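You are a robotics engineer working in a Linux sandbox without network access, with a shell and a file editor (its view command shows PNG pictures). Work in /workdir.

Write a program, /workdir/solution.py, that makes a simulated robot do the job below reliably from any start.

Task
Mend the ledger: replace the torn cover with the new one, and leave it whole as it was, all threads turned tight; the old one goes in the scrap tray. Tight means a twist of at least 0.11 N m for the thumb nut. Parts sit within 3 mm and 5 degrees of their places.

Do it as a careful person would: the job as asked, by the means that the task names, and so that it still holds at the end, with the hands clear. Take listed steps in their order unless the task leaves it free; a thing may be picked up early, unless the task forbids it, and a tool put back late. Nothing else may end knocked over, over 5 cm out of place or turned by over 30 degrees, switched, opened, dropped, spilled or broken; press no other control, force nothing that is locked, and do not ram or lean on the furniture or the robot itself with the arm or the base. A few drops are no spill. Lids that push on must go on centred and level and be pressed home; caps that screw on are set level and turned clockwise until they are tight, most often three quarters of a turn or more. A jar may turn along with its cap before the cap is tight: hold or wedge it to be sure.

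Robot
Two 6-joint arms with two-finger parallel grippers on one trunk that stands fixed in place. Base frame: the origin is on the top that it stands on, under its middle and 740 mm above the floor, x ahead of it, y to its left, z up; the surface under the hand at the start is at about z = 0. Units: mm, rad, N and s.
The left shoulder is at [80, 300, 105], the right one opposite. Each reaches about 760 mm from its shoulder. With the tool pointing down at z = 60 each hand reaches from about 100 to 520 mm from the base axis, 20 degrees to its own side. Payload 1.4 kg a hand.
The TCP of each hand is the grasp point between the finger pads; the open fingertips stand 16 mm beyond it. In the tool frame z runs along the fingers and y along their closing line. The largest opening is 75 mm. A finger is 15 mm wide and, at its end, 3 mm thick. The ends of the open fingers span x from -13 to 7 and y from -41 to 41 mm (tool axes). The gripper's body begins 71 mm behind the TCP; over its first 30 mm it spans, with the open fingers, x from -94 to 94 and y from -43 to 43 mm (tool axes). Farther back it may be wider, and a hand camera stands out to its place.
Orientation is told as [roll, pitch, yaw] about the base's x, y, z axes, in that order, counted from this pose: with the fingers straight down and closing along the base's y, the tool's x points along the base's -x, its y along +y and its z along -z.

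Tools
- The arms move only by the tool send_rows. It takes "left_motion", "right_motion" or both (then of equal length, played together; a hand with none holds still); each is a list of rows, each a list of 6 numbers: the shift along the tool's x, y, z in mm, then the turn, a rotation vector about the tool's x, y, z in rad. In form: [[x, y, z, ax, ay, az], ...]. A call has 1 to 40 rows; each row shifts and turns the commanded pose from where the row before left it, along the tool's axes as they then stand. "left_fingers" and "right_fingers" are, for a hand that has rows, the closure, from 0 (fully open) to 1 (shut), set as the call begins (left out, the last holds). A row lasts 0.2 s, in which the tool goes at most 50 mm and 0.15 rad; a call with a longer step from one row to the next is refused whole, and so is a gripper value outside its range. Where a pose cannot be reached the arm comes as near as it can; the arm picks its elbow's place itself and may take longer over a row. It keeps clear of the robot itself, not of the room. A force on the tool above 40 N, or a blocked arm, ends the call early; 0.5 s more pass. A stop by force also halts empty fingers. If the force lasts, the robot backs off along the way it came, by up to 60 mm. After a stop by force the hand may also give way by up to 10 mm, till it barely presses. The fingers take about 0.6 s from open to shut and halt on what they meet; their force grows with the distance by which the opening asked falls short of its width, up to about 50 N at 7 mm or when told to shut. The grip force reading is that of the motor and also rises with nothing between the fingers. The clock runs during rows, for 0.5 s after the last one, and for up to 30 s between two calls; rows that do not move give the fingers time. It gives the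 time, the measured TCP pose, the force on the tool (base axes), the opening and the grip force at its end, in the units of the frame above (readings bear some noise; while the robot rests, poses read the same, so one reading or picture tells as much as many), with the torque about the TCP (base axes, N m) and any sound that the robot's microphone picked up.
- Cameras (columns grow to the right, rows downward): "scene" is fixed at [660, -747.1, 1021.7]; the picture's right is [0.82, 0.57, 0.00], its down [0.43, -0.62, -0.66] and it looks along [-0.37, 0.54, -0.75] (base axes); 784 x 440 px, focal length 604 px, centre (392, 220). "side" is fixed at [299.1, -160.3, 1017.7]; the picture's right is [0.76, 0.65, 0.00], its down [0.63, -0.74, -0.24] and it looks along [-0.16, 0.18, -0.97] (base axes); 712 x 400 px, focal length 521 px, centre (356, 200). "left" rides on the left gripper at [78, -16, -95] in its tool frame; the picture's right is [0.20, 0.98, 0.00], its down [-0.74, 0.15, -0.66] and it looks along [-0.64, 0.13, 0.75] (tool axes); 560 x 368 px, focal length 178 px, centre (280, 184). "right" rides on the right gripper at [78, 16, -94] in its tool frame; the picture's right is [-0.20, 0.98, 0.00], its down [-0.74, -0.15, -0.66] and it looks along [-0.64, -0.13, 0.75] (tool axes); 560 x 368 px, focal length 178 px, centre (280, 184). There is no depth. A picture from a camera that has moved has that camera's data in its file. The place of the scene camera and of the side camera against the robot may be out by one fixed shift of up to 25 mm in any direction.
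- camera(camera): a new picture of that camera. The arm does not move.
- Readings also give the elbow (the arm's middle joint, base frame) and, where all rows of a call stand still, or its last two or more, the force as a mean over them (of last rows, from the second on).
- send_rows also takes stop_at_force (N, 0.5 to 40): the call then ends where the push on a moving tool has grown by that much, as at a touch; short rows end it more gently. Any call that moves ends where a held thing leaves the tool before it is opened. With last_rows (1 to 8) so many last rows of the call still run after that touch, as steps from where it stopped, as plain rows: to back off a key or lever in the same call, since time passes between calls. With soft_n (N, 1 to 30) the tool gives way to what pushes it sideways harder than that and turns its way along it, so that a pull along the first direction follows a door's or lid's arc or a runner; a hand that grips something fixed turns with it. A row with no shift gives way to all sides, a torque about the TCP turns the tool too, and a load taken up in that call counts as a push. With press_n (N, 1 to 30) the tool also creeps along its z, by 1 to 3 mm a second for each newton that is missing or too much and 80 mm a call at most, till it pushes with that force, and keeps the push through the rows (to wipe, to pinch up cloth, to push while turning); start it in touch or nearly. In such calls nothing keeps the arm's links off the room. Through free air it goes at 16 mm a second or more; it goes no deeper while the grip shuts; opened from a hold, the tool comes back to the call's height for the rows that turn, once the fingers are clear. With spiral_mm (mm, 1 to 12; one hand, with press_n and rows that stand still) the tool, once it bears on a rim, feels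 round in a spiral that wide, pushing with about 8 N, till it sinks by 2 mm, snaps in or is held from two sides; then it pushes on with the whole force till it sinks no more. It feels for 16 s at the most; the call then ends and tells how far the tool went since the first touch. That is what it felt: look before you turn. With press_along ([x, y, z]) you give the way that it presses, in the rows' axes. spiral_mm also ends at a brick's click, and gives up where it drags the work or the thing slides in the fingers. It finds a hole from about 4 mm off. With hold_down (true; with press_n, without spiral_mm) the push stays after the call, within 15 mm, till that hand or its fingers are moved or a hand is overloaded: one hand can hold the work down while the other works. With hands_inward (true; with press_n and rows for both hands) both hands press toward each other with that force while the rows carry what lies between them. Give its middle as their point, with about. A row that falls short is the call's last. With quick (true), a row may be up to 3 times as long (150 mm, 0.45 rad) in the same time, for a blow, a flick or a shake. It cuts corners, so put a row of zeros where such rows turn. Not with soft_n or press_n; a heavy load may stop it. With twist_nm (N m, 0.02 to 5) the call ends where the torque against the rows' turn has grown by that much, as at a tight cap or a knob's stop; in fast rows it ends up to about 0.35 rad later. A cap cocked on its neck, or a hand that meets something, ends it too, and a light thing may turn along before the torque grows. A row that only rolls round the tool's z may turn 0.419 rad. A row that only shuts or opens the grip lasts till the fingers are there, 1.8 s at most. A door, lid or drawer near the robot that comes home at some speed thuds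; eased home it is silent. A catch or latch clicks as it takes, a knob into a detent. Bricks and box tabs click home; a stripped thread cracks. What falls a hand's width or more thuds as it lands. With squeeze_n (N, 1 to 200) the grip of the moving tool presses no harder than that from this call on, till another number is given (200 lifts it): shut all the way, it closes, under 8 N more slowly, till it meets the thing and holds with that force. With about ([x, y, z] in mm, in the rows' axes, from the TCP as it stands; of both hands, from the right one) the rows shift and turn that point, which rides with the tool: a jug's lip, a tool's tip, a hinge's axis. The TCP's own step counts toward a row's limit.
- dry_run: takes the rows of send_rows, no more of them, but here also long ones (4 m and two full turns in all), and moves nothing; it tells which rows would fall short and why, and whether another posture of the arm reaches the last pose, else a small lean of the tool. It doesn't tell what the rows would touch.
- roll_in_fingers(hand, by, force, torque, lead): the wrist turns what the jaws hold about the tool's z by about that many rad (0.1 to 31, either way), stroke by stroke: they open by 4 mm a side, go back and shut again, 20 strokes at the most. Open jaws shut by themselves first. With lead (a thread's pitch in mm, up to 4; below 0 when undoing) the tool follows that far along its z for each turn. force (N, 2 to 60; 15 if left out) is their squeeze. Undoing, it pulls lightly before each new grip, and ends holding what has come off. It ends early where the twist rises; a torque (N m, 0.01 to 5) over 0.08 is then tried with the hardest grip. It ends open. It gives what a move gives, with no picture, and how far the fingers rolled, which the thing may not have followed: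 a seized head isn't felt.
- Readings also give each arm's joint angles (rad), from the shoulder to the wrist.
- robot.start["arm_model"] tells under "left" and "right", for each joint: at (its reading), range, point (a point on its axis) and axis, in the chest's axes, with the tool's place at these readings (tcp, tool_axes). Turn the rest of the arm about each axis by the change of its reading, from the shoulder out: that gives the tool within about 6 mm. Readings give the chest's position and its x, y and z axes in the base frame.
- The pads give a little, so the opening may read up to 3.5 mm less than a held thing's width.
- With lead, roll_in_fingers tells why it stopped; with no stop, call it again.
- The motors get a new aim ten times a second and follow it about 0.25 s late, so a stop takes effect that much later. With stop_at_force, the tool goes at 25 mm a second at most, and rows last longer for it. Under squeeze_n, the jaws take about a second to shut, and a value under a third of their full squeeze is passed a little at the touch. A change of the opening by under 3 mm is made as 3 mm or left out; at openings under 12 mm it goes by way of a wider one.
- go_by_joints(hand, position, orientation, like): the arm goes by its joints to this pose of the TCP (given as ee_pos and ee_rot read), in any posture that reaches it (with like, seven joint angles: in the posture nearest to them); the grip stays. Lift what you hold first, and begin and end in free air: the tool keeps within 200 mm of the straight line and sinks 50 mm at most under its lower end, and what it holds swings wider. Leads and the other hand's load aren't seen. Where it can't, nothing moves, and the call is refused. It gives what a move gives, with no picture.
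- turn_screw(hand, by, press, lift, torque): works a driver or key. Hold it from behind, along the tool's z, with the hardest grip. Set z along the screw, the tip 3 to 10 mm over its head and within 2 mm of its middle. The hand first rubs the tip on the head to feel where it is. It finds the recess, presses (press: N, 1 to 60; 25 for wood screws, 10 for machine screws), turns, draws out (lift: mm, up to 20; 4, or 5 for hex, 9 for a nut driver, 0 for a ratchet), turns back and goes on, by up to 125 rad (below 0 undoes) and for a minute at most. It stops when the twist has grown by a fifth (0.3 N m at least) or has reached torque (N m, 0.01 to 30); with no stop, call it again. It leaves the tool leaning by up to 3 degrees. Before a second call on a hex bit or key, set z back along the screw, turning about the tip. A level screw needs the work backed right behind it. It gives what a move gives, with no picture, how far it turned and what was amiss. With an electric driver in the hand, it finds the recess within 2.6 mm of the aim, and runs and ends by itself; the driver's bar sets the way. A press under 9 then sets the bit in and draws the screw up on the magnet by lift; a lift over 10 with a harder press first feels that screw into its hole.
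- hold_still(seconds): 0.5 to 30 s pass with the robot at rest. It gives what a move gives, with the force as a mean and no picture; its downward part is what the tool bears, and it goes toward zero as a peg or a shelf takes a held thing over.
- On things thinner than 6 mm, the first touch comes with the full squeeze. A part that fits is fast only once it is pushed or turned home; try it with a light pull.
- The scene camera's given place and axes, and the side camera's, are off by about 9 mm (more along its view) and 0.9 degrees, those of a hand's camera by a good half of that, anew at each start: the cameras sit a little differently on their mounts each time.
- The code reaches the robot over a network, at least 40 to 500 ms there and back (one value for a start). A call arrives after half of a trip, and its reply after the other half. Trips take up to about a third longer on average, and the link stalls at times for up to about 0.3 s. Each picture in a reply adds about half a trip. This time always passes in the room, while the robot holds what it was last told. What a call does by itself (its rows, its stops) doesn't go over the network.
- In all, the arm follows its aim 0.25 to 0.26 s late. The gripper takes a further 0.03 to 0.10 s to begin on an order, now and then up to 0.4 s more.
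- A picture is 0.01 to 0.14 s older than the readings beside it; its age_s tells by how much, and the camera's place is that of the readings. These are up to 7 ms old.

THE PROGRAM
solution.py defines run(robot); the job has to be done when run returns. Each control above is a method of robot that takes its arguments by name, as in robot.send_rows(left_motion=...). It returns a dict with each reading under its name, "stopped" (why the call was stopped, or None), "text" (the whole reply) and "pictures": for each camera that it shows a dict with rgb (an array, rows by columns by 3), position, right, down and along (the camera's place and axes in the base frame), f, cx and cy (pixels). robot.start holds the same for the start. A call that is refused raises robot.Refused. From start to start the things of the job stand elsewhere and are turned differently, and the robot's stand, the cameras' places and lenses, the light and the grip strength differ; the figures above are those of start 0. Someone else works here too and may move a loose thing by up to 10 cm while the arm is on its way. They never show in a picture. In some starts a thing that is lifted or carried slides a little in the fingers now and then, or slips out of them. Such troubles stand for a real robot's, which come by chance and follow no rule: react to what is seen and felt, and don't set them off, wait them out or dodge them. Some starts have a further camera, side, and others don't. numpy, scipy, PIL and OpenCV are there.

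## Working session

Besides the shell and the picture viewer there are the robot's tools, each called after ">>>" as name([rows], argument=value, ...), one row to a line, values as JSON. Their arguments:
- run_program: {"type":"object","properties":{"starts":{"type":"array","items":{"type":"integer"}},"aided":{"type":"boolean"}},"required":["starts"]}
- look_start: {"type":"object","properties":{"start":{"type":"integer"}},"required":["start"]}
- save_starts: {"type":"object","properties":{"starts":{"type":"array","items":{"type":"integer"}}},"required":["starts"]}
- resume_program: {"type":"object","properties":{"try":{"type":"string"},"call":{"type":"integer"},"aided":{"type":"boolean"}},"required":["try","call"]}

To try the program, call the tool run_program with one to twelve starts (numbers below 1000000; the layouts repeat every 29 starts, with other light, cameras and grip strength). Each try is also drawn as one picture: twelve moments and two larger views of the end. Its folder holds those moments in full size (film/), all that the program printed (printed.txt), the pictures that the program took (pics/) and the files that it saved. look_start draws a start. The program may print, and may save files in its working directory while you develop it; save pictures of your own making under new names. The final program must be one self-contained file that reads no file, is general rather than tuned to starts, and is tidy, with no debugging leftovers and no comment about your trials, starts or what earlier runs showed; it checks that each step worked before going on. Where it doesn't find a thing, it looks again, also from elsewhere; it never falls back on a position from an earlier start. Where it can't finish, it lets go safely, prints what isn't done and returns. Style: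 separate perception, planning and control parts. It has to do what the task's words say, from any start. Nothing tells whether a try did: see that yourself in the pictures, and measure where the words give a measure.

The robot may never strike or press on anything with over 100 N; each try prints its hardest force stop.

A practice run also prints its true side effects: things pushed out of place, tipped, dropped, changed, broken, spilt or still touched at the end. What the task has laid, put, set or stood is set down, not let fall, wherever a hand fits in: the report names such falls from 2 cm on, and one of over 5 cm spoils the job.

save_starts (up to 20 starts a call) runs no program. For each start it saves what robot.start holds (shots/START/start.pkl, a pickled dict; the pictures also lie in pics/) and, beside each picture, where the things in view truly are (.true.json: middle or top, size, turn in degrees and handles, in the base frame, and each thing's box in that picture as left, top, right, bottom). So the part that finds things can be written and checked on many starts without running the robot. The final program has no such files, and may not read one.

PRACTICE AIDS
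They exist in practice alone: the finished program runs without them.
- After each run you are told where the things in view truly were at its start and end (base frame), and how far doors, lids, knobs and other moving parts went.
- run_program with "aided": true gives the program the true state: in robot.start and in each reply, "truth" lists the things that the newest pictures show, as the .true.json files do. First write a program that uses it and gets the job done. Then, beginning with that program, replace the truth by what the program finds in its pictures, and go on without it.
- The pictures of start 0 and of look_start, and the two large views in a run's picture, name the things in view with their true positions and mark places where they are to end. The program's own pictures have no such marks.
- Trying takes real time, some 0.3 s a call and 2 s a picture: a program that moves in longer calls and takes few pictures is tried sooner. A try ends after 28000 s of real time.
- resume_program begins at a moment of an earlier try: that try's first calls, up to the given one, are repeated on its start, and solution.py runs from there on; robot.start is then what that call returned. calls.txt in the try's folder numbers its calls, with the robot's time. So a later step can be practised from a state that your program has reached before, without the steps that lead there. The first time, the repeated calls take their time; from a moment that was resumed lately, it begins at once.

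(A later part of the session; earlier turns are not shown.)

>>> run_program(starts=[28,29,30,31,32,33,34,35,36,37,38,39], aided=true)

```text
start 28: the program ran to its end; ended at 1028 s after 366 calls; force stops 0; side effects: none; picture: runs/033_start28/film.png
truly, at the start (base frame, mm): post-bound ledger middle [252.0, 57.0, 23.0], turned 88.0 degrees; new cover middle [274.0, -261.0, 6.0], turned 51.0 degrees; thumb nut middle [325.0, 124.0, 46.0], turned 88.0 degrees; thumb nut middle [185.0, 128.0, 46.0], turned 88.0 degrees; torn cover middle [252.0, 57.0, 33.0], turned 88.0 degrees; scrap top [305.0, 295.0, 4.0], turned 90.0 degrees; scrap tray middle [305.0, 295.0, 14.0], turned 90.0 degrees; pocket volume middle [305.0, -434.0, 62.0], turned 90.0 degrees; pocket volume middle [305.0, -488.0, 62.0], turned 90.0 degrees; sorting stand middle [305.0, -515.0, 19.0], turned 90.0 degrees; pocket volume middle [305.0, -542.0, 62.0], turned -90.0 degrees; pocket volume middle [305.0, -596.0, 62.0], turned 90.0 degrees
truly, at the end (base frame, mm): post-bound ledger middle [250.0, 60.0, 23.0], turned 89.0 degrees; new cover middle [250.0, 60.0, 33.0], turned 89.0 degrees; thumb nut middle [322.0, 127.0, 46.0], turned -154.0 degrees; thumb nut middle [182.0, 131.0, 46.0], turned -61.0 degrees; torn cover middle [304.0, 291.0, 10.0], turned 90.0 degrees; scrap top [305.0, 295.0, 4.0], turned 90.0 degrees; pocket volume middle [305.0, -434.0, 62.0], turned 90.0 degrees; pocket volume middle [305.0, -488.0, 62.0], turned 90.0 degrees; scrap tray middle [305.0, 295.0, 14.0], turned 90.0 degrees; pocket volume middle [305.0, -542.0, 62.0], turned -90.0 degrees; sorting stand middle [305.0, -515.0, 19.0], turned 90.0 degrees; pocket volume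 middle [305.0, -596.0, 62.0], turned 90.0 degrees; teak book case middle [285.0, -760.0, 40.0], turned 90.0 degrees
The ledger is mended.
calls 367 sim 1028 real 1093 troubles 0

start 29: the program ran to its end; ended at 1121 s after 387 calls; force stops 0; side effects: none; picture: runs/033_start29/film.png
truly, at the start (base frame, mm): post-bound ledger middle [343.0, 62.0, 23.0], turned 98.0 degrees; new cover middle [252.0, -244.0, 6.0], turned -20.0 degrees; thumb nut middle [403.0, 141.0, 46.0], turned 98.0 degrees; thumb nut middle [264.0, 121.0, 46.0], turned 98.0 degrees; torn cover middle [343.0, 62.0, 33.0], turned 98.0 degrees; scrap top [305.0, 295.0, 4.0], turned 90.0 degrees; scrap tray middle [305.0, 295.0, 14.0], turned 90.0 degrees; pocket volume middle [305.0, -434.0, 62.0], turned 90.0 degrees; pocket volume middle [305.0, -488.0, 62.0], turned 90.0 degrees; sorting stand middle [305.0, -515.0, 19.0], turned 90.0 degrees; pocket volume middle [305.0, -542.0, 62.0], turned -90.0 degrees; pocket volume middle [305.0, -596.0, 62.0], turned 90.0 degrees
truly, at the end (base frame, mm): post-bound ledger middle [344.0, 63.0, 23.0], turned 98.0 degrees; new cover middle [344.0, 62.0, 33.0], turned 98.0 degrees; thumb nut middle [403.0, 141.0, 46.0], turned -109.0 degrees; thumb nut middle [265.0, 122.0, 46.0], turned 143.0 degrees; torn cover middle [303.0, 292.0, 10.0], turned 90.0 degrees; scrap top [305.0, 295.0, 4.0], turned 90.0 degrees; pocket volume middle [305.0, -434.0, 62.0], turned 90.0 degrees; pocket volume middle [305.0, -488.0, 62.0], turned 90.0 degrees; scrap tray middle [305.0, 295.0, 14.0], turned 90.0 degrees; pocket volume middle [305.0, -542.0, 62.0], turned -90.0 degrees; sorting stand middle [305.0, -515.0, 19.0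], turned 90.0 degrees; pocket volume middle [305.0, -596.0, 62.0], turned 90.0 degrees; teak book case middle [285.0, -760.0, 40.0], turned 90.0 degrees
The ledger is mended.
calls 388 sim 1121 real 1198 troubles 0

start 30: the program ran to its end; ended at 1039 s after 370 calls; force stops 0; side effects: none; picture: runs/033_start30/film.png
truly, at the start (base frame, mm): post-bound ledger middle [212.0, -33.0, 23.0], turned 79.0 degrees; new cover middle [282.0, -294.0, 6.0], turned 77.0 degrees; thumb nut middle [294.0, 21.0, 46.0], turned 79.0 degrees; thumb nut middle [157.0, 49.0, 46.0], turned 79.0 degrees; torn cover middle [212.0, -33.0, 33.0], turned 79.0 degrees; scrap top [305.0, 245.0, 4.0], turned 90.0 degrees; scrap tray middle [305.0, 245.0, 14.0], turned 90.0 degrees; pocket volume middle [305.0, -484.0, 62.0], turned 90.0 degrees; pocket volume middle [305.0, -538.0, 62.0], turned 90.0 degrees; sorting stand middle [305.0, -565.0, 19.0], turned 90.0 degrees; pocket volume middle [305.0, -592.0, 62.0], turned -90.0 degrees; pocket volume middle [305.0, -646.0, 62.0], turned 90.0 degrees
truly, at the end (base frame, mm): post-bound ledger middle [207.0, -30.0, 23.0], turned 80.0 degrees; new cover middle [207.0, -30.0, 33.0], turned 80.0 degrees; thumb nut middle [288.0, 26.0, 46.0], turned -160.0 degrees; thumb nut middle [150.0, 51.0, 46.0], turned -112.0 degrees; torn cover middle [303.0, 242.0, 10.0], turned 90.0 degrees; scrap top [305.0, 245.0, 4.0], turned 90.0 degrees; pocket volume middle [305.0, -484.0, 62.0], turned 90.0 degrees; scrap tray middle [305.0, 245.0, 14.0], turned 90.0 degrees; pocket volume middle [305.0, -538.0, 62.0], turned 90.0 degrees; sorting stand middle [305.0, -565.0, 19.0], turned 90.0 degrees; pocket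 volume middle [305.0, -592.0, 62.0], turned -90.0 degrees; pocket volume middle [305.0, -646.0, 62.0], turned 90.0 degrees
The ledger is mended.
calls 371 sim 1039 real 1088 troubles 0

start 31: the program ran to its end; ended at 1096 s after 378 calls; force stops 0; side effects: none; picture: runs/033_start31/film.png
truly, at the start (base frame, mm): post-bound ledger middle [286.0, 126.0, 23.0], turned 98.0 degrees; new cover middle [238.0, -128.0, 6.0], turned -119.0 degrees; thumb nut middle [346.0, 204.0, 46.0], turned 98.0 degrees; thumb nut middle [207.0, 186.0, 46.0], turned 98.0 degrees; torn cover middle [286.0, 126.0, 33.0], turned 98.0 degrees; scrap top [305.0, 395.0, 4.0], turned 90.0 degrees; pocket volume middle [305.0, -334.0, 62.0], turned 90.0 degrees; scrap tray middle [305.0, 395.0, 14.0], turned 90.0 degrees; pocket volume middle [305.0, -388.0, 62.0], turned 90.0 degrees; sorting stand middle [305.0, -415.0, 19.0], turned 90.0 degrees; pocket volume middle [305.0, -442.0, 62.0], turned -90.0 degrees; pocket volume middle [305.0, -496.0, 62.0], turned 90.0 degrees
truly, at the end (base frame, mm): post-bound ledger middle [286.0, 132.0, 23.0], turned 96.0 degrees; new cover middle [287.0, 132.0, 33.0], turned 96.0 degrees; thumb nut middle [348.0, 209.0, 46.0], turned -140.0 degrees; thumb nut middle [209.0, 194.0, 46.0], turned -138.0 degrees; torn cover middle [306.0, 392.0, 10.0], turned 90.0 degrees; scrap top [305.0, 395.0, 4.0], turned 90.0 degrees; pocket volume middle [305.0, -334.0, 62.0], turned 90.0 degrees; pocket volume middle [305.0, -388.0, 62.0], turned 90.0 degrees; pocket volume middle [305.0, -442.0, 62.0], turned -90.0 degrees; sorting stand middle [305.0, -415.0, 19.0], turned 90.0 degrees; scrap tray middle [305.0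, 395.0, 14.0], turned 90.0 degrees; pocket volume middle [305.0, -496.0, 62.0], turned 90.0 degrees; teak book case middle [285.0, -660.0, 40.0], turned 90.0 degrees; picture card middle [-4.0, -660.0, 133.0], turned 90.0 degrees
The ledger is mended.
calls 379 sim 1096 real 1150 troubles 0

start 32: the program ran to its end; ended at 829 s after 311 calls; force stops 0; side effects: none; picture: runs/033_start32/film.png
truly, at the start (base frame, mm): post-bound ledger middle [284.0, -14.0, 23.0], turned 85.0 degrees; new cover middle [279.0, -272.0, 6.0], turned 161.0 degrees; thumb nut middle [360.0, 50.0, 46.0], turned 85.0 degrees; thumb nut middle [220.0, 61.0, 46.0], turned 85.0 degrees; torn cover middle [284.0, -14.0, 33.0], turned 85.0 degrees; scrap top [255.0, 245.0, 4.0], turned 90.0 degrees; scrap tray middle [255.0, 245.0, 14.0], turned 90.0 degrees; pocket volume middle [255.0, -484.0, 62.0], turned 90.0 degrees; pocket volume middle [255.0, -538.0, 62.0], turned 90.0 degrees; sorting stand middle [255.0, -565.0, 19.0], turned 90.0 degrees; pocket volume middle [255.0, -592.0, 62.0], turned -90.0 degrees; pocket volume middle [255.0, -646.0, 62.0], turned 90.0 degrees
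truly, at the end (base frame, mm): post-bound ledger middle [282.0, -9.0, 23.0], turned 86.0 degrees; new cover middle [281.0, -9.0, 33.0], turned 86.0 degrees; thumb nut middle [421.0, 103.0, 7.0], turned 160.0 degrees; thumb nut middle [161.0, 58.0, 7.0], turned 66.0 degrees; torn cover middle [253.0, 242.0, 10.0], turned 90.0 degrees; scrap top [255.0, 245.0, 4.0], turned 90.0 degrees; pocket volume middle [255.0, -484.0, 62.0], turned 90.0 degrees; scrap tray middle [255.0, 245.0, 14.0], turned 90.0 degrees; pocket volume middle [255.0, -538.0, 62.0], turned 90.0 degrees; pocket volume middle [255.0, -592.0, 62.0], turned -90.0 degrees; sorting stand middle [255.0, -565.0, 19.0], turned 90.0 degrees; pocket volume middle [255.0, -646.0, 62.0], turned 90.0 degrees
the left arm did not get where it was sent
the thumb nut slipped from the left hand
no hand can take the thumb nut
no hand can take the thumb nut
the thumb nut is not where it was
the thumb nut is not where it was
the thumb nut is not where it was
the thumb nut is not where it was
the thumb nut is not where it was
the thumb nut is not where it was
the thumb nut is not where it was
Not done: the thumb nuts are not both tight on the new cover
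calls 312 sim 829 real 749 troubles 11

start 33: the program ran to its end; ended at 1148 s after 367 calls; force stops 0; side effects: none; picture: runs/033_start33/film.png
truly, at the start (base frame, mm): post-bound ledger middle [303.0, 22.0, 23.0], turned 96.0 degrees; new cover middle [288.0, -268.0, 6.0], turned -21.0 degrees; thumb nut middle [365.0, 99.0, 46.0], turned 96.0 degrees; thumb nut middle [226.0, 83.0, 46.0], turned 96.0 degrees; torn cover middle [303.0, 22.0, 33.0], turned 96.0 degrees; scrap top [255.0, 245.0, 4.0], turned 90.0 degrees; scrap tray middle [255.0, 245.0, 14.0], turned 90.0 degrees; pocket volume middle [255.0, -484.0, 62.0], turned 90.0 degrees; pocket volume middle [255.0, -538.0, 62.0], turned 90.0 degrees; sorting stand middle [255.0, -565.0, 19.0], turned 90.0 degrees; pocket volume middle [255.0, -592.0, 62.0], turned -90.0 degrees; pocket volume middle [255.0, -646.0, 62.0], turned 90.0 degrees
truly, at the end (base frame, mm): post-bound ledger middle [297.0, 30.0, 23.0], turned 97.0 degrees; new cover middle [297.0, 30.0, 33.0], turned 97.0 degrees; thumb nut middle [358.0, 107.0, 46.0], turned -135.0 degrees; thumb nut middle [219.0, 90.0, 46.0], turned -150.0 degrees; torn cover middle [255.0, 241.0, 10.0], turned 90.0 degrees; scrap top [255.0, 245.0, 4.0], turned 90.0 degrees; pocket volume middle [255.0, -484.0, 62.0], turned 90.0 degrees; scrap tray middle [255.0, 245.0, 14.0], turned 90.0 degrees; pocket volume middle [255.0, -538.0, 62.0], turned 90.0 degrees; pocket volume middle [255.0, -592.0, 62.0], turned -90.0 degrees; sorting stand middle [255.0, -565.0, 19.0], turned 90.0 degrees; pocket volume middle [255.0, -646.0, 62.0], turned 90.0 degrees
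The ledger is mended.
calls 368 sim 1148 real 1129 troubles 0

start 34: the program ran to its end; ended at 1021 s after 367 calls; force stops 0; side effects: none; picture: runs/033_start34/film.png
truly, at the start (base frame, mm): post-bound ledger middle [241.0, -78.0, 23.0], turned 79.0 degrees; new cover middle [336.0, -324.0, 6.0], turned 1.0 degrees; thumb nut middle [322.0, -23.0, 46.0], turned 79.0 degrees; thumb nut middle [185.0, 3.0, 46.0], turned 79.0 degrees; torn cover middle [241.0, -78.0, 33.0], turned 79.0 degrees; scrap top [305.0, 195.0, 4.0], turned 90.0 degrees; scrap tray middle [305.0, 195.0, 14.0], turned 90.0 degrees; pocket volume middle [305.0, -534.0, 62.0], turned 90.0 degrees; pocket volume middle [305.0, -588.0, 62.0], turned 90.0 degrees; sorting stand middle [305.0, -615.0, 19.0], turned 90.0 degrees; pocket volume middle [305.0, -642.0, 62.0], turned -90.0 degrees; pocket volume middle [305.0, -696.0, 62.0], turned 90.0 degrees
truly, at the end (base frame, mm): post-bound ledger middle [238.0, -71.0, 23.0], turned 79.0 degrees; new cover middle [239.0, -71.0, 33.0], turned 80.0 degrees; thumb nut middle [320.0, -15.0, 46.0], turned -100.0 degrees; thumb nut middle [182.0, 10.0, 46.0], turned -163.0 degrees; torn cover middle [306.0, 191.0, 10.0], turned 90.0 degrees; scrap top [305.0, 195.0, 4.0], turned 90.0 degrees; pocket volume middle [305.0, -534.0, 62.0], turned 90.0 degrees; scrap tray middle [305.0, 195.0, 14.0], turned 90.0 degrees; pocket volume middle [305.0, -588.0, 62.0], turned 90.0 degrees; sorting stand middle [305.0, -615.0, 19.0], turned 90.0 degrees; pocket volume middle [305.0, -642.0, 62.0], turned -90.0 degrees; pocket volume middle [305.0, -696.0, 62.0], turned 90.0 degrees
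The ledger is mended.
calls 368 sim 1021 real 1053 troubles 0

start 35: the program ran to its end; ended at 866 s after 283 calls; force stops 0; side effects: lg scrap was pushed out of place; picture: runs/033_start35/film.png
truly, at the start (base frame, mm): post-bound ledger middle [224.0, 65.0, 23.0], turned 99.0 degrees; new cover middle [287.0, -247.0, 6.0], turned 131.0 degrees; thumb nut middle [282.0, 145.0, 46.0], turned 99.0 degrees; thumb nut middle [144.0, 123.0, 46.0], turned 99.0 degrees; torn cover middle [224.0, 65.0, 33.0], turned 99.0 degrees; scrap top [305.0, 295.0, 4.0], turned 90.0 degrees; scrap tray middle [305.0, 295.0, 14.0], turned 90.0 degrees; pocket volume middle [305.0, -434.0, 62.0], turned 90.0 degrees; pocket volume middle [305.0, -488.0, 62.0], turned 90.0 degrees; sorting stand middle [305.0, -515.0, 19.0], turned 90.0 degrees; pocket volume middle [305.0, -542.0, 62.0], turned -90.0 degrees; pocket volume middle [305.0, -596.0, 62.0], turned 90.0 degrees
truly, at the end (base frame, mm): post-bound ledger middle [234.0, 308.0, 23.0], turned 53.0 degrees; new cover middle [303.0, -191.0, 6.0], turned 132.0 degrees; thumb nut middle [390.0, 149.0, 7.0], turned 140.0 degrees; thumb nut middle [394.0, 120.0, 7.0], turned 146.0 degrees; torn cover middle [360.0, 437.0, 10.0], turned 53.0 degrees; scrap top [363.0, 442.0, 4.0], turned 53.0 degrees; pocket volume middle [305.0, -434.0, 62.0], turned 90.0 degrees; pocket volume middle [305.0, -488.0, 62.0], turned 90.0 degrees; scrap tray middle [363.0, 442.0, 14.0], turned 53.0 degrees; pocket volume middle [305.0, -542.0, 62.0], turned -90.0 degrees; sorting stand middle [305.0, -515.0, 19.0], turned 90.0 degrees; pocket volume middle [305.0, -596.0, 62.0], turned 90.0 degrees; teak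 book case middle [285.0, -760.0, 40.0], turned 90.0 degrees
the ledger is not where it was
no hand can bring the new cover to its place
no hand can bring the new cover to its place
no hand can bring the new cover to its place
no hand can bring the new cover to its place
no hand can bring the new cover to its place
no hand can bring the new cover to its place
no hand can bring the new cover to its place
no hand can bring the new cover to its place
Not done: the new cover is not on the ledger; the thumb nuts are not both tight on the new cover
calls 284 sim 866 real 965 troubles 9

start 36: the program ran to its end; ended at 1139 s after 425 calls; force stops 0; side effects: none; picture: runs/033_start36/film.png
truly, at the start (base frame, mm): post-bound ledger middle [352.0, 44.0, 23.0], turned 110.0 degrees; new cover middle [297.0, -221.0, 6.0], turned -124.0 degrees; thumb nut middle [394.0, 133.0, 46.0], turned 110.0 degrees; thumb nut middle [262.0, 86.0, 46.0], turned 110.0 degrees; torn cover middle [352.0, 44.0, 33.0], turned 110.0 degrees; scrap top [305.0, 295.0, 4.0], turned 90.0 degrees; scrap tray middle [305.0, 295.0, 14.0], turned 90.0 degrees; pocket volume middle [305.0, -434.0, 62.0], turned 90.0 degrees; pocket volume middle [305.0, -488.0, 62.0], turned 90.0 degrees; sorting stand middle [305.0, -515.0, 19.0], turned 90.0 degrees; pocket volume middle [305.0, -542.0, 62.0], turned -90.0 degrees; pocket volume middle [305.0, -596.0, 62.0], turned 90.0 degrees
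truly, at the end (base frame, mm): post-bound ledger middle [352.0, 43.0, 23.0], turned 111.0 degrees; new cover middle [352.0, 42.0, 33.0], turned 111.0 degrees; thumb nut middle [393.0, 132.0, 46.0], turned -94.0 degrees; thumb nut middle [262.0, 83.0, 46.0], turned 169.0 degrees; torn cover middle [305.0, 291.0, 10.0], turned 90.0 degrees; scrap top [305.0, 295.0, 4.0], turned 90.0 degrees; pocket volume middle [305.0, -434.0, 62.0], turned 90.0 degrees; pocket volume middle [305.0, -488.0, 62.0], turned 90.0 degrees; scrap tray middle [305.0, 295.0, 14.0], turned 90.0 degrees; pocket volume middle [305.0, -542.0, 62.0], turned -90.0 degrees; sorting stand middle [305.0, -515.0, 19.0], turned 90.0 degrees; pocket volume middle [305.0, -596.0, 62.0], turned 90.0 degrees; teak book case middle [285.0, -760.0, 40.0], turned 90.0 degrees
the nut does not take on its thread
The ledger is mended.
calls 426 sim 1139 real 1170 troubles 1

start 37: the program ran to its end; ended at 1031 s after 349 calls; force stops 0; side effects: none; picture: runs/033_start37/film.png
truly, at the start (base frame, mm): post-bound ledger middle [209.0, -4.0, 23.0], turned 92.0 degrees; new cover middle [278.0, -323.0, 6.0], turned -172.0 degrees; thumb nut middle [277.0, 68.0, 46.0], turned 92.0 degrees; thumb nut middle [137.0, 64.0, 46.0], turned 92.0 degrees; torn cover middle [209.0, -4.0, 33.0], turned 92.0 degrees; scrap top [305.0, 245.0, 4.0], turned 90.0 degrees; scrap tray middle [305.0, 245.0, 14.0], turned 90.0 degrees; pocket volume middle [305.0, -484.0, 62.0], turned 90.0 degrees; pocket volume middle [305.0, -538.0, 62.0], turned 90.0 degrees; sorting stand middle [305.0, -565.0, 19.0], turned 90.0 degrees; pocket volume middle [305.0, -592.0, 62.0], turned -90.0 degrees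; pocket volume middle [305.0, -646.0, 62.0], turned 90.0 degrees
truly, at the end (base frame, mm): post-bound ledger middle [209.0, 1.0, 23.0], turned 91.0 degrees; new cover middle [209.0, 1.0, 33.0], turned 91.0 degrees; thumb nut middle [278.0, 71.0, 46.0], turned -154.0 degrees; thumb nut middle [138.0, 69.0, 46.0], turned -161.0 degrees; torn cover middle [305.0, 240.0, 10.0], turned 90.0 degrees; scrap top [305.0, 245.0, 4.0], turned 90.0 degrees; pocket volume middle [305.0, -484.0, 62.0], turned 90.0 degrees; scrap tray middle [305.0, 245.0, 14.0], turned 90.0 degrees; pocket volume middle [305.0, -538.0, 62.0], turned 90.0 degrees; pocket volume middle [305.0, -592.0, 62.0], turned -90.0 degrees; sorting stand middle [305.0, -565.0, 19.0], turned 90.0 degrees; pocket volume middle [305.0, -646.0, 62.0], turned 90.0 degrees
The ledger is mended.
calls 350 sim 1030 real 1085 troubles 0

start 38: the program ran to its end; ended at 1050 s after 372 calls; force stops 0; side effects: none; picture: runs/033_start38/film.png
truly, at the start (base frame, mm): post-bound ledger middle [298.0, -12.0, 23.0], turned 75.0 degrees; new cover middle [273.0, -309.0, 6.0], turned 45.0 degrees; thumb nut middle [384.0, 38.0, 46.0], turned 75.0 degrees; thumb nut middle [249.0, 74.0, 46.0], turned 75.0 degrees; torn cover middle [298.0, -12.0, 33.0], turned 75.0 degrees; scrap top [255.0, 245.0, 4.0], turned 90.0 degrees; scrap tray middle [255.0, 245.0, 14.0], turned 90.0 degrees; pocket volume middle [255.0, -484.0, 62.0], turned 90.0 degrees; pocket volume middle [255.0, -538.0, 62.0], turned 90.0 degrees; sorting stand middle [255.0, -565.0, 19.0], turned 90.0 degrees; pocket volume middle [255.0, -592.0, 62.0], turned -90.0 degrees; pocket volume middle [255.0, -646.0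, 62.0], turned 90.0 degrees
truly, at the end (base frame, mm): post-bound ledger middle [294.0, -6.0, 23.0], turned 76.0 degrees; new cover middle [295.0, -6.0, 33.0], turned 76.0 degrees; thumb nut middle [379.0, 44.0, 46.0], turned -157.0 degrees; thumb nut middle [244.0, 79.0, 46.0], turned 68.0 degrees; torn cover middle [255.0, 241.0, 10.0], turned 90.0 degrees; scrap top [255.0, 245.0, 4.0], turned 90.0 degrees; pocket volume middle [255.0, -484.0, 62.0], turned 90.0 degrees; scrap tray middle [255.0, 245.0, 14.0], turned 90.0 degrees; pocket volume middle [255.0, -538.0, 62.0], turned 90.0 degrees; pocket volume middle [255.0, -592.0, 62.0], turned -90.0 degrees; sorting stand middle [255.0, -565.0, 19.0], turned 90.0 degrees; pocket volume middle [255.0, -646.0, 62.0], turned 90.0 degrees
The ledger is mended.
calls 373 sim 1050 real 1105 troubles 0

start 39: the program ran to its end; ended at 1411 s after 499 calls; force stops 0; side effects: none; picture: runs/033_start39/film.png
truly, at the start (base frame, mm): post-bound ledger middle [190.0, 75.0, 23.0], turned 86.0 degrees; new cover middle [244.0, -195.0, 6.0], turned 97.0 degrees; thumb nut middle [265.0, 139.0, 46.0], turned 86.0 degrees; thumb nut middle [125.0, 150.0, 46.0], turned 86.0 degrees; torn cover middle [190.0, 75.0, 33.0], turned 86.0 degrees; scrap top [255.0, 345.0, 4.0], turned 90.0 degrees; pocket volume middle [255.0, -384.0, 62.0], turned 90.0 degrees; scrap tray middle [255.0, 345.0, 14.0], turned 90.0 degrees; pocket volume middle [255.0, -438.0, 62.0], turned 90.0 degrees; sorting stand middle [255.0, -465.0, 19.0], turned 90.0 degrees; pocket volume middle [255.0, -492.0, 62.0], turned -90.0 degrees; pocket volume middle [255.0, -546.0, 62.0], turned 90.0 degrees
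truly, at the end (base frame, mm): post-bound ledger middle [192.0, 75.0, 23.0], turned 86.0 degrees; new cover middle [192.0, 75.0, 33.0], turned 86.0 degrees; thumb nut middle [267.0, 139.0, 46.0], turned -148.0 degrees; thumb nut middle [127.0, 150.0, 46.0], turned 177.0 degrees; torn cover middle [256.0, 342.0, 10.0], turned 90.0 degrees; scrap top [255.0, 345.0, 4.0], turned 90.0 degrees; pocket volume middle [255.0, -384.0, 62.0], turned 90.0 degrees; pocket volume middle [255.0, -438.0, 62.0], turned 90.0 degrees; scrap tray middle [255.0, 345.0, 14.0], turned 90.0 degrees; pocket volume middle [255.0, -492.0, 62.0], turned -90.0 degrees; sorting stand middle [255.0, -465.0, 19.0], turned 90.0 degrees; pocket volume middle [255.0, -546.0, 62.0], turned 90.0 degrees; teak book case middle [235.0, -710.0, 40.0], turned 90.0 degrees
the nut does not take on its thread
the nut does not take on its thread
The ledger is mended.
calls 500 sim 1411 real 1467 troubles 2
```

```bash
cd /workdir; grep -vE "opening': 0, 'twist|nut on post" runs/033_start35/trace.txt | cut -c1-220 | awk '/STEP fit_new_cover/{f=1} f' | head -70
```

```text
160 STEP fit_new_cover at call 160
160 == fit_new_cover t=471
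160 == find t=471 ledger
160   reset [0.0 0.6 3.7 | -0.2 0.6 0.0]
163 sight l ledger True  (210.8 65.7 0.0 y99.3 t0.0) 88/1.00 <224 65 0 y99 t0>
163 == bring_cover t=477 new cover
163 plan ('right', '-90', '(290.0 -195.0 0.0 y132.0 t0.0)', False) 12.6s
166 sight r new cover True  (273.5 -246.4 0.0 y131.1 t0.0) 211/1.00 <287 -247 0 y131 t0>
168 sight r new cover True  (275.2 -246.7 0.0 y131.1 t0.0) 212/1.00 <287 -247 0 y131 t0>
170 sight r new cover True  (274.5 -247.1 0.0 y130.9 t0.0) 218/0.99 <287 -247 0 y131 t0>
172 sight r new cover True  (274.2 -246.1 0.0 y130.8 t0.0) 187/0.98 <287 -247 0 y131 t0>
174 sight r new cover True  (273.7 -245.5 0.0 y131.2 t0.0) 203/0.99 <287 -247 0 y131 t0>
174 plan ('right', '-90', '(290.0 -195.0 0.0 y132.0 t0.0)', False) 9.2s
174 == close_in t=509 right new cover 46
175   send r {'opening': 46} (228.7 -196.0 80.6 y40.7 t1.0) lag [-0.2 -2.1 1.3 | 0.5 0.5 0.3] F [1.3  0.48 0.69] M [-0.04  0.01 -0.02] w 46.0 
177 sight r new cover True  (273.7 -246.9 0.0 y131.1 t0.0) 176/0.98 <287 -247 0 y131 t0>
179 sight r new cover True  (274.0 -247.1 0.0 y131.0 t0.0) 161/1.00 <287 -247 0 y131 t0>
180   settled [0.6 -0.8 0.1 | 0.4 0.2 -0.3]
182   send r {'opening': 0} (228.3 -195.4 19.2 y41.3 t0.3) lag [0.1 -2.0 -1.0 | 0.6 0.0 -0.5] F [-1.67 -0.5   0.81] M [-0.07 -0.11  0.01] w 25.3 
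182 == carry t=528 right
184 held new cover [-0.1 -0.1 -0.6 | -0.0 -0.2 0.1] <286 -248 9 y131 t1>
184   settled [2.0 0.0 0.4 | -0.3 0.6 -0.2]
186 held new cover [0.0 -0.0 -0.0 | 0.0 0.0 0.0] <302 -198 7 y132 t0>
186 == set_down t=532 right 40
187   settled [-0.0 -0.6 -0.6 | -0.0 0.3 0.1]
188   send r {'stop_at_force': 4} (245.0 -142.6 19.4 y42.0 t0.4) lag [-0.3 -0.9 -0.1 | -0.1 -0.2 -0.2] F [0.6 1.4 0.5] M [-0.08  0.02 -0.03] w 25.3 STOP row 6 (right hand): the force on the tool changed by as much as 
189   send r {'opening': 40} (244.3 -142.7 19.5 y42.1 t0.6) lag [0.3 -0.7 -0.3 | -0.0 0.0 -0.3] F [-0.27 -0.12 -0.07] M [ 0.01 -0.01  0.03] w 40.3 
191 sight r new cover True  (290.9 -193.0 0.0 y132.1 t0.0) 186/0.98 <304 -194 0 y132 t0>
191 plan ('left', '-90', '(210.8 65.7 27.0 y99.3 t0.0)', True) 0.3s
191   reset [3.0 -1.0 1.6 | 0.0 0.3 -0.3]
193 == close_in t=545 left new cover 46
194   send l {'opening': 46} (245.5 -140.3 82.5 y41.6 t0.1) lag [-0.2 -1.1 -0.6 | 0.3 0.2 0.6] F [-1.9   2.91 -0.49] M [ 0.04  0.01 -0.02] w 46.4 
196 sight l new cover True  (291.2 -193.3 0.0 y131.9 t0.0) 175/0.98 <304 -194 0 y132 t0>
198 sight l new cover True  (291.2 -193.3 0.0 y131.9 t0.0) 159/0.98 <304 -194 0 y132 t0>
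198   settled [-0.3 -0.4 -0.2 | -0.5 0.0 0.1]
200   send l {'opening': 0} (245.7 -142.4 18.9 y41.9 t0.3) lag [0.9 -1.3 0.7 | -0.2 0.2 0.1] F [ 1.21 -1.18  0.63] M [ 0.07  0.06 -0.04] w 25.5 
200 == carry t=559 left
202 held new cover [-1.6 -0.2 0.2 | -0.1 0.2 -0.1] <304 -193 6 y132 t1>
203   settled [-0.6 0.8 2.1 | -0.7 -0.3 0.2]
205 held new cover [-0.2 -0.4 -0.7 | -0.0 0.5 -0.0] <219 23 35 y99 t0>
205 sight l ledger True  (240.8 305.6 0.0 y-0.1 t0.0) 33/0.85 60/0.94 70/0.69 41/0.53 37/0.47 <224 65 0 y99 t0>
205 == carry t=568 left
207 held new cover [0.0 0.1 0.1 | -0.0 -0.0 0.0] <219 24 32 y99 t1>
207   settled [-0.1 1.4 1.0 | -0.7 -0.1 0.1]
210 held new cover [0.2 -0.6 0.4 | 2.8 -0.8 1.1] <223 290 26 y2 t3>
210 sight l ledger False   10/0.26 
210 !! trouble the ledger is not where it was
210 == clear_hands t=582
210 == put_aside t=582 left
210 == carry t=582 left
212 held new cover [-0.1 -0.1 -0.2 | -0.0 -0.0 -0.1] <224 291 53 y2 t1>
213   settled [-0.2 -1.8 0.3 | 0.6 0.2 -0.1]
216 held new cover [0.2 1.4 -7.0 | 0.6 -0.2 -0.9] <305 -188 0 y131 t2>
216 == set_down t=602 left 42
219   settled [0.8 0.3 1.1 | -0.1 0.0 -0.1]
220   send l {'stop_at_force': 4} (242.2 -139.5 27.6 y42.0 t3.2) lag [-3.2 4.0 3.2 | -2.1 -0.9 0.2] F [-0.4  0.6 -0.9] M [0.03 0.06 0.04] w 25.1 STOP row 4 (left hand): the force on the tool changed by as much as w
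221   send l {'stop_at_force': 4} (242.2 -139.5 27.6 y42.0 t3.2) lag [-3.2 4.0 3.2 | -2.1 -0.9 0.2] F [-0.73  0.56 -0.73] M [0.04 0.03 0.01] w 25.1 
222   send l {'opening': 42} (242.4 -140.4 28.4 y42.0 t3.1) lag [-2.9 3.0 2.3 | -1.9 -0.6 0.2] F [-0.83  1.64 -0.65] M [-0.02 -0.04  0.01] w 42.2 
224 sight l new cover True  (287.6 -190.5 0.0 y132.1 t0.0) 203/0.97 <303 -191 0 y132 t0>
225   send l {'opening': 42.2} (243.7 -145.3 93.0 y42.1 t3.1) lag [0.0 -5.3 -0.8 | 0.8 0.2 0.3] F [-0.86  2.26 -1.25] M [-0.12 -0.07  0.  ] w 42.2 
225 STEP fit_new_cover at call 225
225 == find t=614 new cover
225   reset [0.0 -5.3 -0.8 | 0.8 0.2 0.3]
229 sight r new cover True  (290.3 -190.8 0.0 y132.3 t0.0) 211/0.99 <303 -191 0 y132 t0>
229 == fit_new_cover t=624
229 == find t=624 ledger
232 sight l ledger True  (222.0 310.3 0.0 y52.4 t0.0) 42/0.37 97/0.89 76/0.84 54/0.40 50/0.37 <234 308 0 y53 t0>
232 == bring_cover t=629 new cover
232 plan None 21.0s
232 !! trouble no hand can bring the new cover to its place
```

View /workdir/runs/033_start35/film.png

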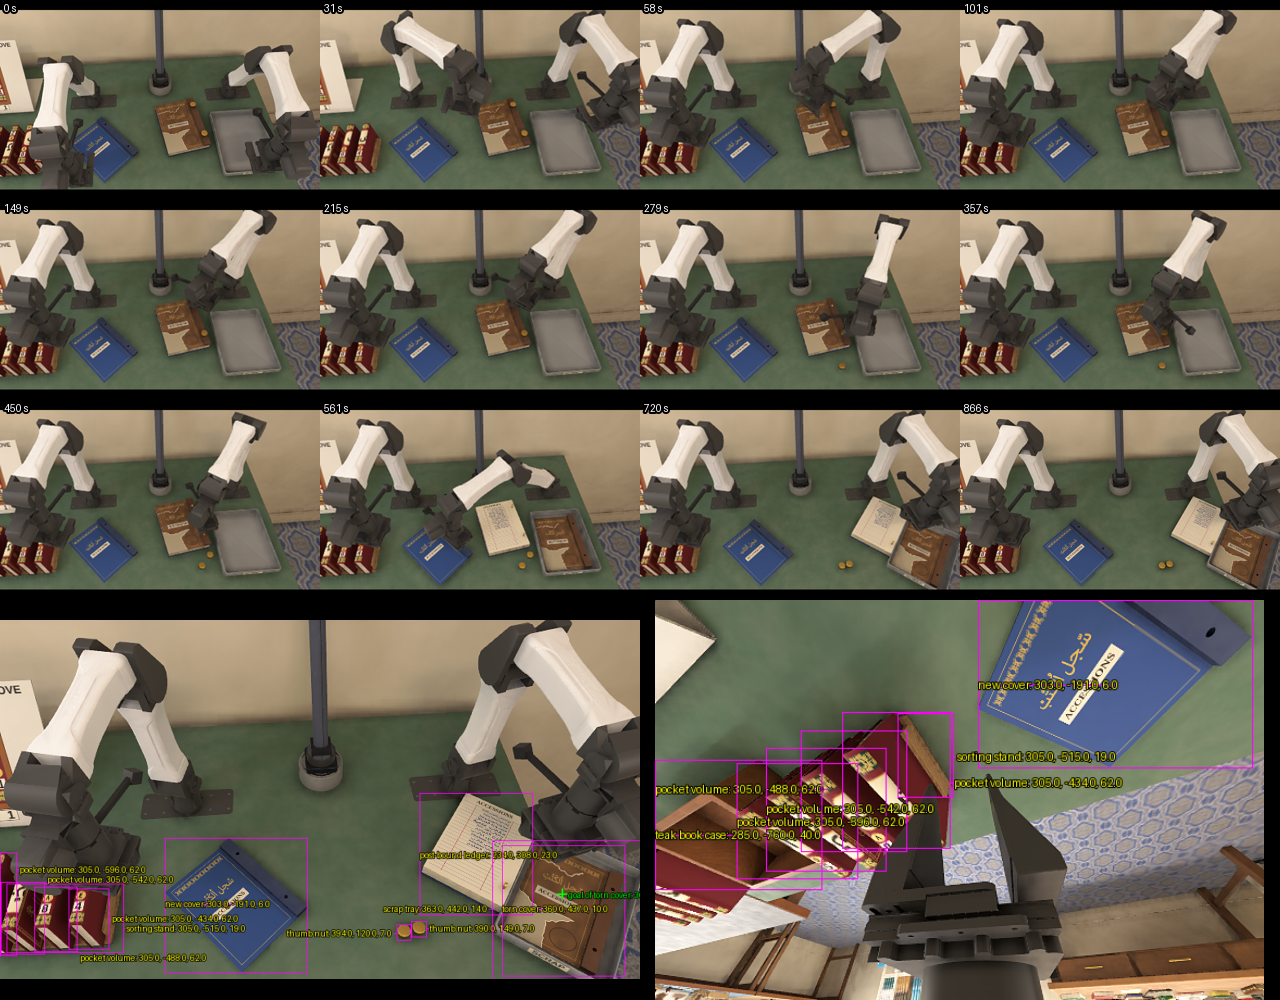

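```bash
cd /workdir/dev; python3 show.py 033_start35 205:1 205:2 && grep -h "sight . ledger" ../runs/033_*/trace.txt ../runs/027_*/trace.txt | awk '{print $4,$5,$11,$12,$13,$14,$15}' | awk 'NF>3 && $4 !~ /^</' 
```

```text
ledger True 36/0.86 57/0.62 36/0.38 <252 57
ledger True 111/0.85 111/0.85 102/0.74 33/0.37 48/0.42
ledger True 33/0.85 60/0.94 70/0.69 41/0.53 37/0.47
ledger True 42/0.37 97/0.89 76/0.84 54/0.40 50/0.37
ledger True 102/0.86 102/0.86 81/0.81 28/0.42 15/0.22
ledger True 108/0.84 108/0.84 98/0.73 12/0.19 22/0.21
ledger True 32/0.84 33/0.69 36/0.53 <345 52
ledger True 98/0.85 98/0.85 89/0.84 56/0.49 64/0.55
ledger True 97/0.86 97/0.86 76/0.81 18/0.36 21/0.40
ledger True 34/0.85 52/0.69 48/0.59 <311 142
ledger True 110/0.86 110/0.86 94/0.70 23/0.49 28/0.34
ledger True 106/0.85 106/0.85 97/0.73 19/0.50 23/0.38
ledger True 105/0.85 105/0.85 88/0.69 33/0.34 29/0.37
ledger True 100/0.83 100/0.83 84/0.69 35/0.33 25/0.33
```

```bash
cd /workdir; grep -vE "opening': 0, 'twist|nut on post" runs/033_start32/trace.txt | cut -c1-250 | grep -B8 -A14 '!!' | head -100
```

```text
221 sight l thumb nut True  (128.9 81.0 0.0 y-72.3 t0.0) 23/1.00 <421 103 0 y160 t0> <119 81 0 y96 t0>
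225   settled [0.2 -0.6 0.3 | -0.0 0.0 -0.0]
227   send l {'stop_at_force': 4} (128.7 79.7 17.7 y-72.3 t0.2) lag [-0.5 0.4 -2.0 | 0.0 -0.3 0.0] F [ 0.9 -0.5  0.5] M [0.01 0.01 0.02] w 40.5 
228   send l {'opening': 0} (128.1 79.8 16.6 y-72.3 t0.0) lag [-0.2 0.0 -1.0 | -0.1 -0.2 0.0] F [0.26 0.13 0.52] M [ 0.01 -0.01 -0.02] w 23.0 
228 == carry t=608 left
230 held thumb nut [0.5 -0.2 -0.3 | 0.0 -0.1 0.0] <421 103 0 y160 t0> <117 80 11 y98 t0>
230   settled [-0.3 -0.5 0.0 | -0.0 0.1 -0.1]
231   send l {} (168.1 72.5 65.8 y-112.7 t0.1) lag [0.0 0.0 0.0 | 0.0 0.0 0.0] F [ 0.1 -1.6  0. ] M [-0.03  0.05  0.01] w 17.8 STOP row 13 (left hand): the held thing left the tool; the commanded 
231 !! trouble the left arm did not get where it was sent
231 == clear_hands t=613
231 == put_aside t=613 left
231 == carry t=613 left
232 !! trouble the thumb nut slipped from the left hand
233   send l {'opening': 42} (168.2 72.2 69.1 y-112.8 t0.1) lag [0.1 0.3 0.7 | 0.0 0.0 0.2] F [-0.21  0.25  0.23] M [ 0.    0.02 -0.02] w 42.1 
234 STEP recover_nut at call 234
234 == find t=618 thumb nut
234   reset [0.4 -0.1 2.0 | 0.3 0.3 0.1]
237 sight l thumb nut True  (171.2 61.3 9.1 y-112.8 t0.0) 0/0.00 16/0.62 9/0.35 11/0.42 13/0.54 14/0.54 14/0.54 0/0.00 0/0.00 8/0.57 8/0.57 11/0.85 0/0.00 13/1.00 <421 103 0 y160 t0> <161 58 0 y66 t0>
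237 == recover_nut t=622 0
237 == pick_nut t=622 thumb nut
237 !! trouble no hand can take the thumb nut
237 == clear_hands t=622
238   send l {'opening': 42.1} (179.0 45.6 134.9 y-65.2 t0.5) lag [0.8 -1.3 0.4 | 0.1 -0.4 0.5] F [-0.79  1.19 -0.66] M [-0.04  0.01  0.01] w 42.1 
238 STEP recover_nut at call 238
238 == find t=624 thumb nut
240 sight l thumb nut True  (171.0 60.5 8.0 y-112.8 t0.0) 8/0.57 13/0.54 14/0.58 12/0.46 14/0.58 13/0.50 13/0.50 0/0.00 12/0.63 9/0.56 8/0.57 11/0.73 0/0.00 13/1.00 <421 103 0 y160 t0> <161 58 0 y66 t0>
240 == recover_nut t=626 0
240 == pick_nut t=626 thumb nut
240 !! trouble no hand can take the thumb nut
240 == clear_hands t=626
241   send l {'opening': 42.1} (183.2 34.0 135.1 y-65.0 t0.2) lag [0.6 -0.3 -0.1 | 0.1 -0.1 -0.0] F [-0.59  0.88 -0.58] M [ 0.   -0.02 -0.01] w 42.1 
241 STEP recover_nut at call 241
241 == find t=628 thumb nut
243 sight l thumb nut True  (170.3 60.3 8.4 y-112.8 t0.0) 9/0.64 13/0.54 13/0.50 15/0.58 15/0.62 13/0.50 12/0.46 0/0.00 13/0.62 10/0.67 9/0.69 9/0.60 0/0.00 13/1.00 <421 103 0 y160 t0> <161 58 0 y66 t0>
243 == recover_nut t=629 0
243 == pick_nut t=629 thumb nut
244 == close_in t=634 right thumb nut
245   send r {'opening': 40.0} (171.3 55.8 78.3 y175.5 t0.4) lag [0.6 4.1 3.9 | -0.5 0.0 0.4] F [-0.61 -2.21 -0.58] M [-0.02  0.    0.01] w 40.5 
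247 sight r thumb nut False   6/0.86 9/1.00 
247 !! trouble the thumb nut is not where it was
247 == clear_hands t=642
248   send r {'opening': 42} (171.4 57.9 50.5 y175.7 t0.1) lag [1.1 2.2 1.7 | -0.0 0.0 0.3] F [0.13 0.06 0.37] M [0. 0. 0.] w 40.5 
249 STEP recover_nut at call 249
249 == find t=646 thumb nut
253 sight l thumb nut True  (170.3 59.9 7.5 y-112.8 t0.0) 9/0.56 11/0.46 14/0.58 14/0.54 13/0.54 11/0.42 16/0.62 0/0.00 0/0.00 9/0.56 11/0.69 9/0.75 0/0.00 14/1.00 <421 103 0 y160 t0> <161 58 0 y66 t0>
253 == recover_nut t=658 0
253 == pick_nut t=658 thumb nut
254 == close_in t=664 right thumb nut
255   send r {'opening': 40.0} (171.7 55.3 77.6 y175.7 t0.4) lag [1.0 4.1 4.7 | -0.4 0.1 0.3] F [-0.43 -2.61 -0.6 ] M [ 0.    0.03 -0.02] w 40.5 
257 sight r thumb nut False   0/0.00 8/1.00 
257 !! trouble the thumb nut is not where it was
257 == clear_hands t=671
258   send r {'opening': 42} (171.2 55.9 47.4 y175.8 t0.3) lag [0.8 3.8 3.8 | -0.3 0.1 0.2] F [0.1  0.26 0.23] M [0.04 0.03 0.  ] w 40.5 
259 STEP recover_nut at call 259
259 == find t=675 thumb nut
263 sight l thumb nut True  (170.4 59.7 7.6 y-112.8 t0.0) 12/0.86 15/0.58 13/0.50 12/0.46 11/0.46 14/0.54 13/0.50 0/0.00 0/0.00 9/0.60 9/0.69 9/0.69 0/0.00 13/1.00 <421 103 0 y160 t0> <161 58 0 y66 t0>
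263 == recover_nut t=687 0
263 == pick_nut t=687 thumb nut
264 == close_in t=693 right thumb nut
265   send r {'opening': 40.0} (170.4 54.4 76.8 y175.5 t0.5) lag [-0.1 4.9 5.4 | -0.5 0.1 0.4] F [-0.27 -1.9  -0.67] M [-0.04 -0.03 -0.01] w 40.5 
267 sight r thumb nut False   5/0.62 8/1.00 
267 !! trouble the thumb nut is not where it was
267 == clear_hands t=701
268   send r {'opening': 42} (170.5 56.7 48.6 y175.7 t0.1) lag [0.1 2.8 2.8 | -0.1 0.1 0.3] F [0.09 0.18 0.46] M [ 0.   -0.03  0.  ] w 40.5 
269 STEP recover_nut at call 269
269 == find t=704 thumb nut
273 sight l thumb nut True  (170.4 59.7 7.6 y-112.8 t0.0) 9/0.64 13/0.54 12/0.50 11/0.42 8/0.33 12/0.46 11/0.46 0/0.00 0/0.00 10/0.67 10/0.59 9/0.75 0/0.00 14/1.00 <421 103 0 y160 t0> <161 58 0 y66 t0>
273 == recover_nut t=717 0
273 == pick_nut t=717 thumb nut
274 == close_in t=722 right thumb nut
275   send r {'opening': 40.0} (171.1 55.0 77.9 y175.8 t0.4) lag [0.5 4.3 4.3 | -0.4 0.1 0.1] F [-0.73 -1.7  -0.96] M [ 0.    0.01 -0.01] w 40.5 
277 sight r thumb nut False   8/0.80 8/1.00 
277 !! trouble the thumb nut is not where it was
277 == clear_hands t=730
278   send r {'opening': 42} (171.1 56.9 49.4 y176.0 t0.1) lag [0.5 2.6 2.0 | -0.0 0.1 0.0] F [0.16 0.13 0.57] M [-0.02  0.01  0.02] w 40.5 
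279 STEP recover_nut at call 279
279 == find t=734 thumb nut
283 sight l thumb nut True  (170.6 59.9 6.7 y-112.8 t0.0) 10/0.71 14/0.58 12/0.50 14/0.54 13/0.54 11/0.42 13/0.54 0/0.00 0/0.00 9/0.56 10/0.67 8/0.67 0/0.00 14/1.00 <421 103 0 y160 t0> <161 58 0 y66 t0>
283 == recover_nut t=746 0
283 == pick_nut t=746 thumb nut
284 == close_in t=752 right thumb nut
285   send r {'opening': 40.0} (171.1 55.4 78.6 y175.9 t0.3) lag [0.4 4.0 3.6 | -0.3 0.1 -0.0] F [-0.45 -2.44 -1.04] M [ 0.    0.03 -0.03] w 40.5 
287 sight r thumb nut False   6/0.60 9/1.00 
287 !! trouble the thumb nut is not where it was
287 == clear_hands t=760
288   send r {'opening': 42} (171.0 58.0 49.1 y176.1 t0.1) lag [0.3 1.7 1.4 | 0.1 0.1 -0.2] F [-0.08  0.2   0.62] M [-0.04 -0.04 -0.03] w 40.5 
289 STEP recover_nut at call 289
289 == find t=763 thumb nut
293 sight l thumb nut True  (170.3 59.9 7.4 y-112.8 t0.0) 10/0.71 14/0.58 13/0.50 10/0.38 13/0.54 13/0.50 15/0.58 0/0.00 12/0.60 10/0.62 9/0.60 9/0.64 0/0.00 13/1.00 <421 103 0 y160 t0> <161 58 0 y66 t0>
293 == recover_nut t=776 0
293 == pick_nut t=776 thumb nut
294 == close_in t=781 right thumb nut
295   send r {'opening': 40.0} (170.3 54.0 78.6 y176.0 t0.2) lag [-0.1 5.6 3.6 | -0.3 0.1 -0.1] F [-0.11 -1.1   0.08] M [ 0.02 -0.02 -0.02] w 40.5 
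297 sight r thumb nut False   6/0.75 8/1.00 
297 !! trouble the thumb nut is not where it was
297 == clear_hands t=789
298   send r {'opening': 42} (170.2 57.0 49.6 y176.1 t0.2) lag [-0.2 2.7 1.5 | 0.1 0.1 -0.1] F [0.12 0.06 0.44] M [ 0.   -0.01  0.  ] w 40.5 
299 STEP recover_nut at call 299
299 == find t=793 thumb nut
303 sight l thumb nut True  (170.3 60.2 8.7 y-112.8 t0.0) 8/0.57 12/0.50 11/0.42 12/0.46 13/0.54 13/0.50 12/0.50 0/0.00 13/0.62 9/0.60 12/0.92 9/0.69 0/0.00 14/1.00 <421 103 0 y160 t0> <161 58 0 y66 t0>
```

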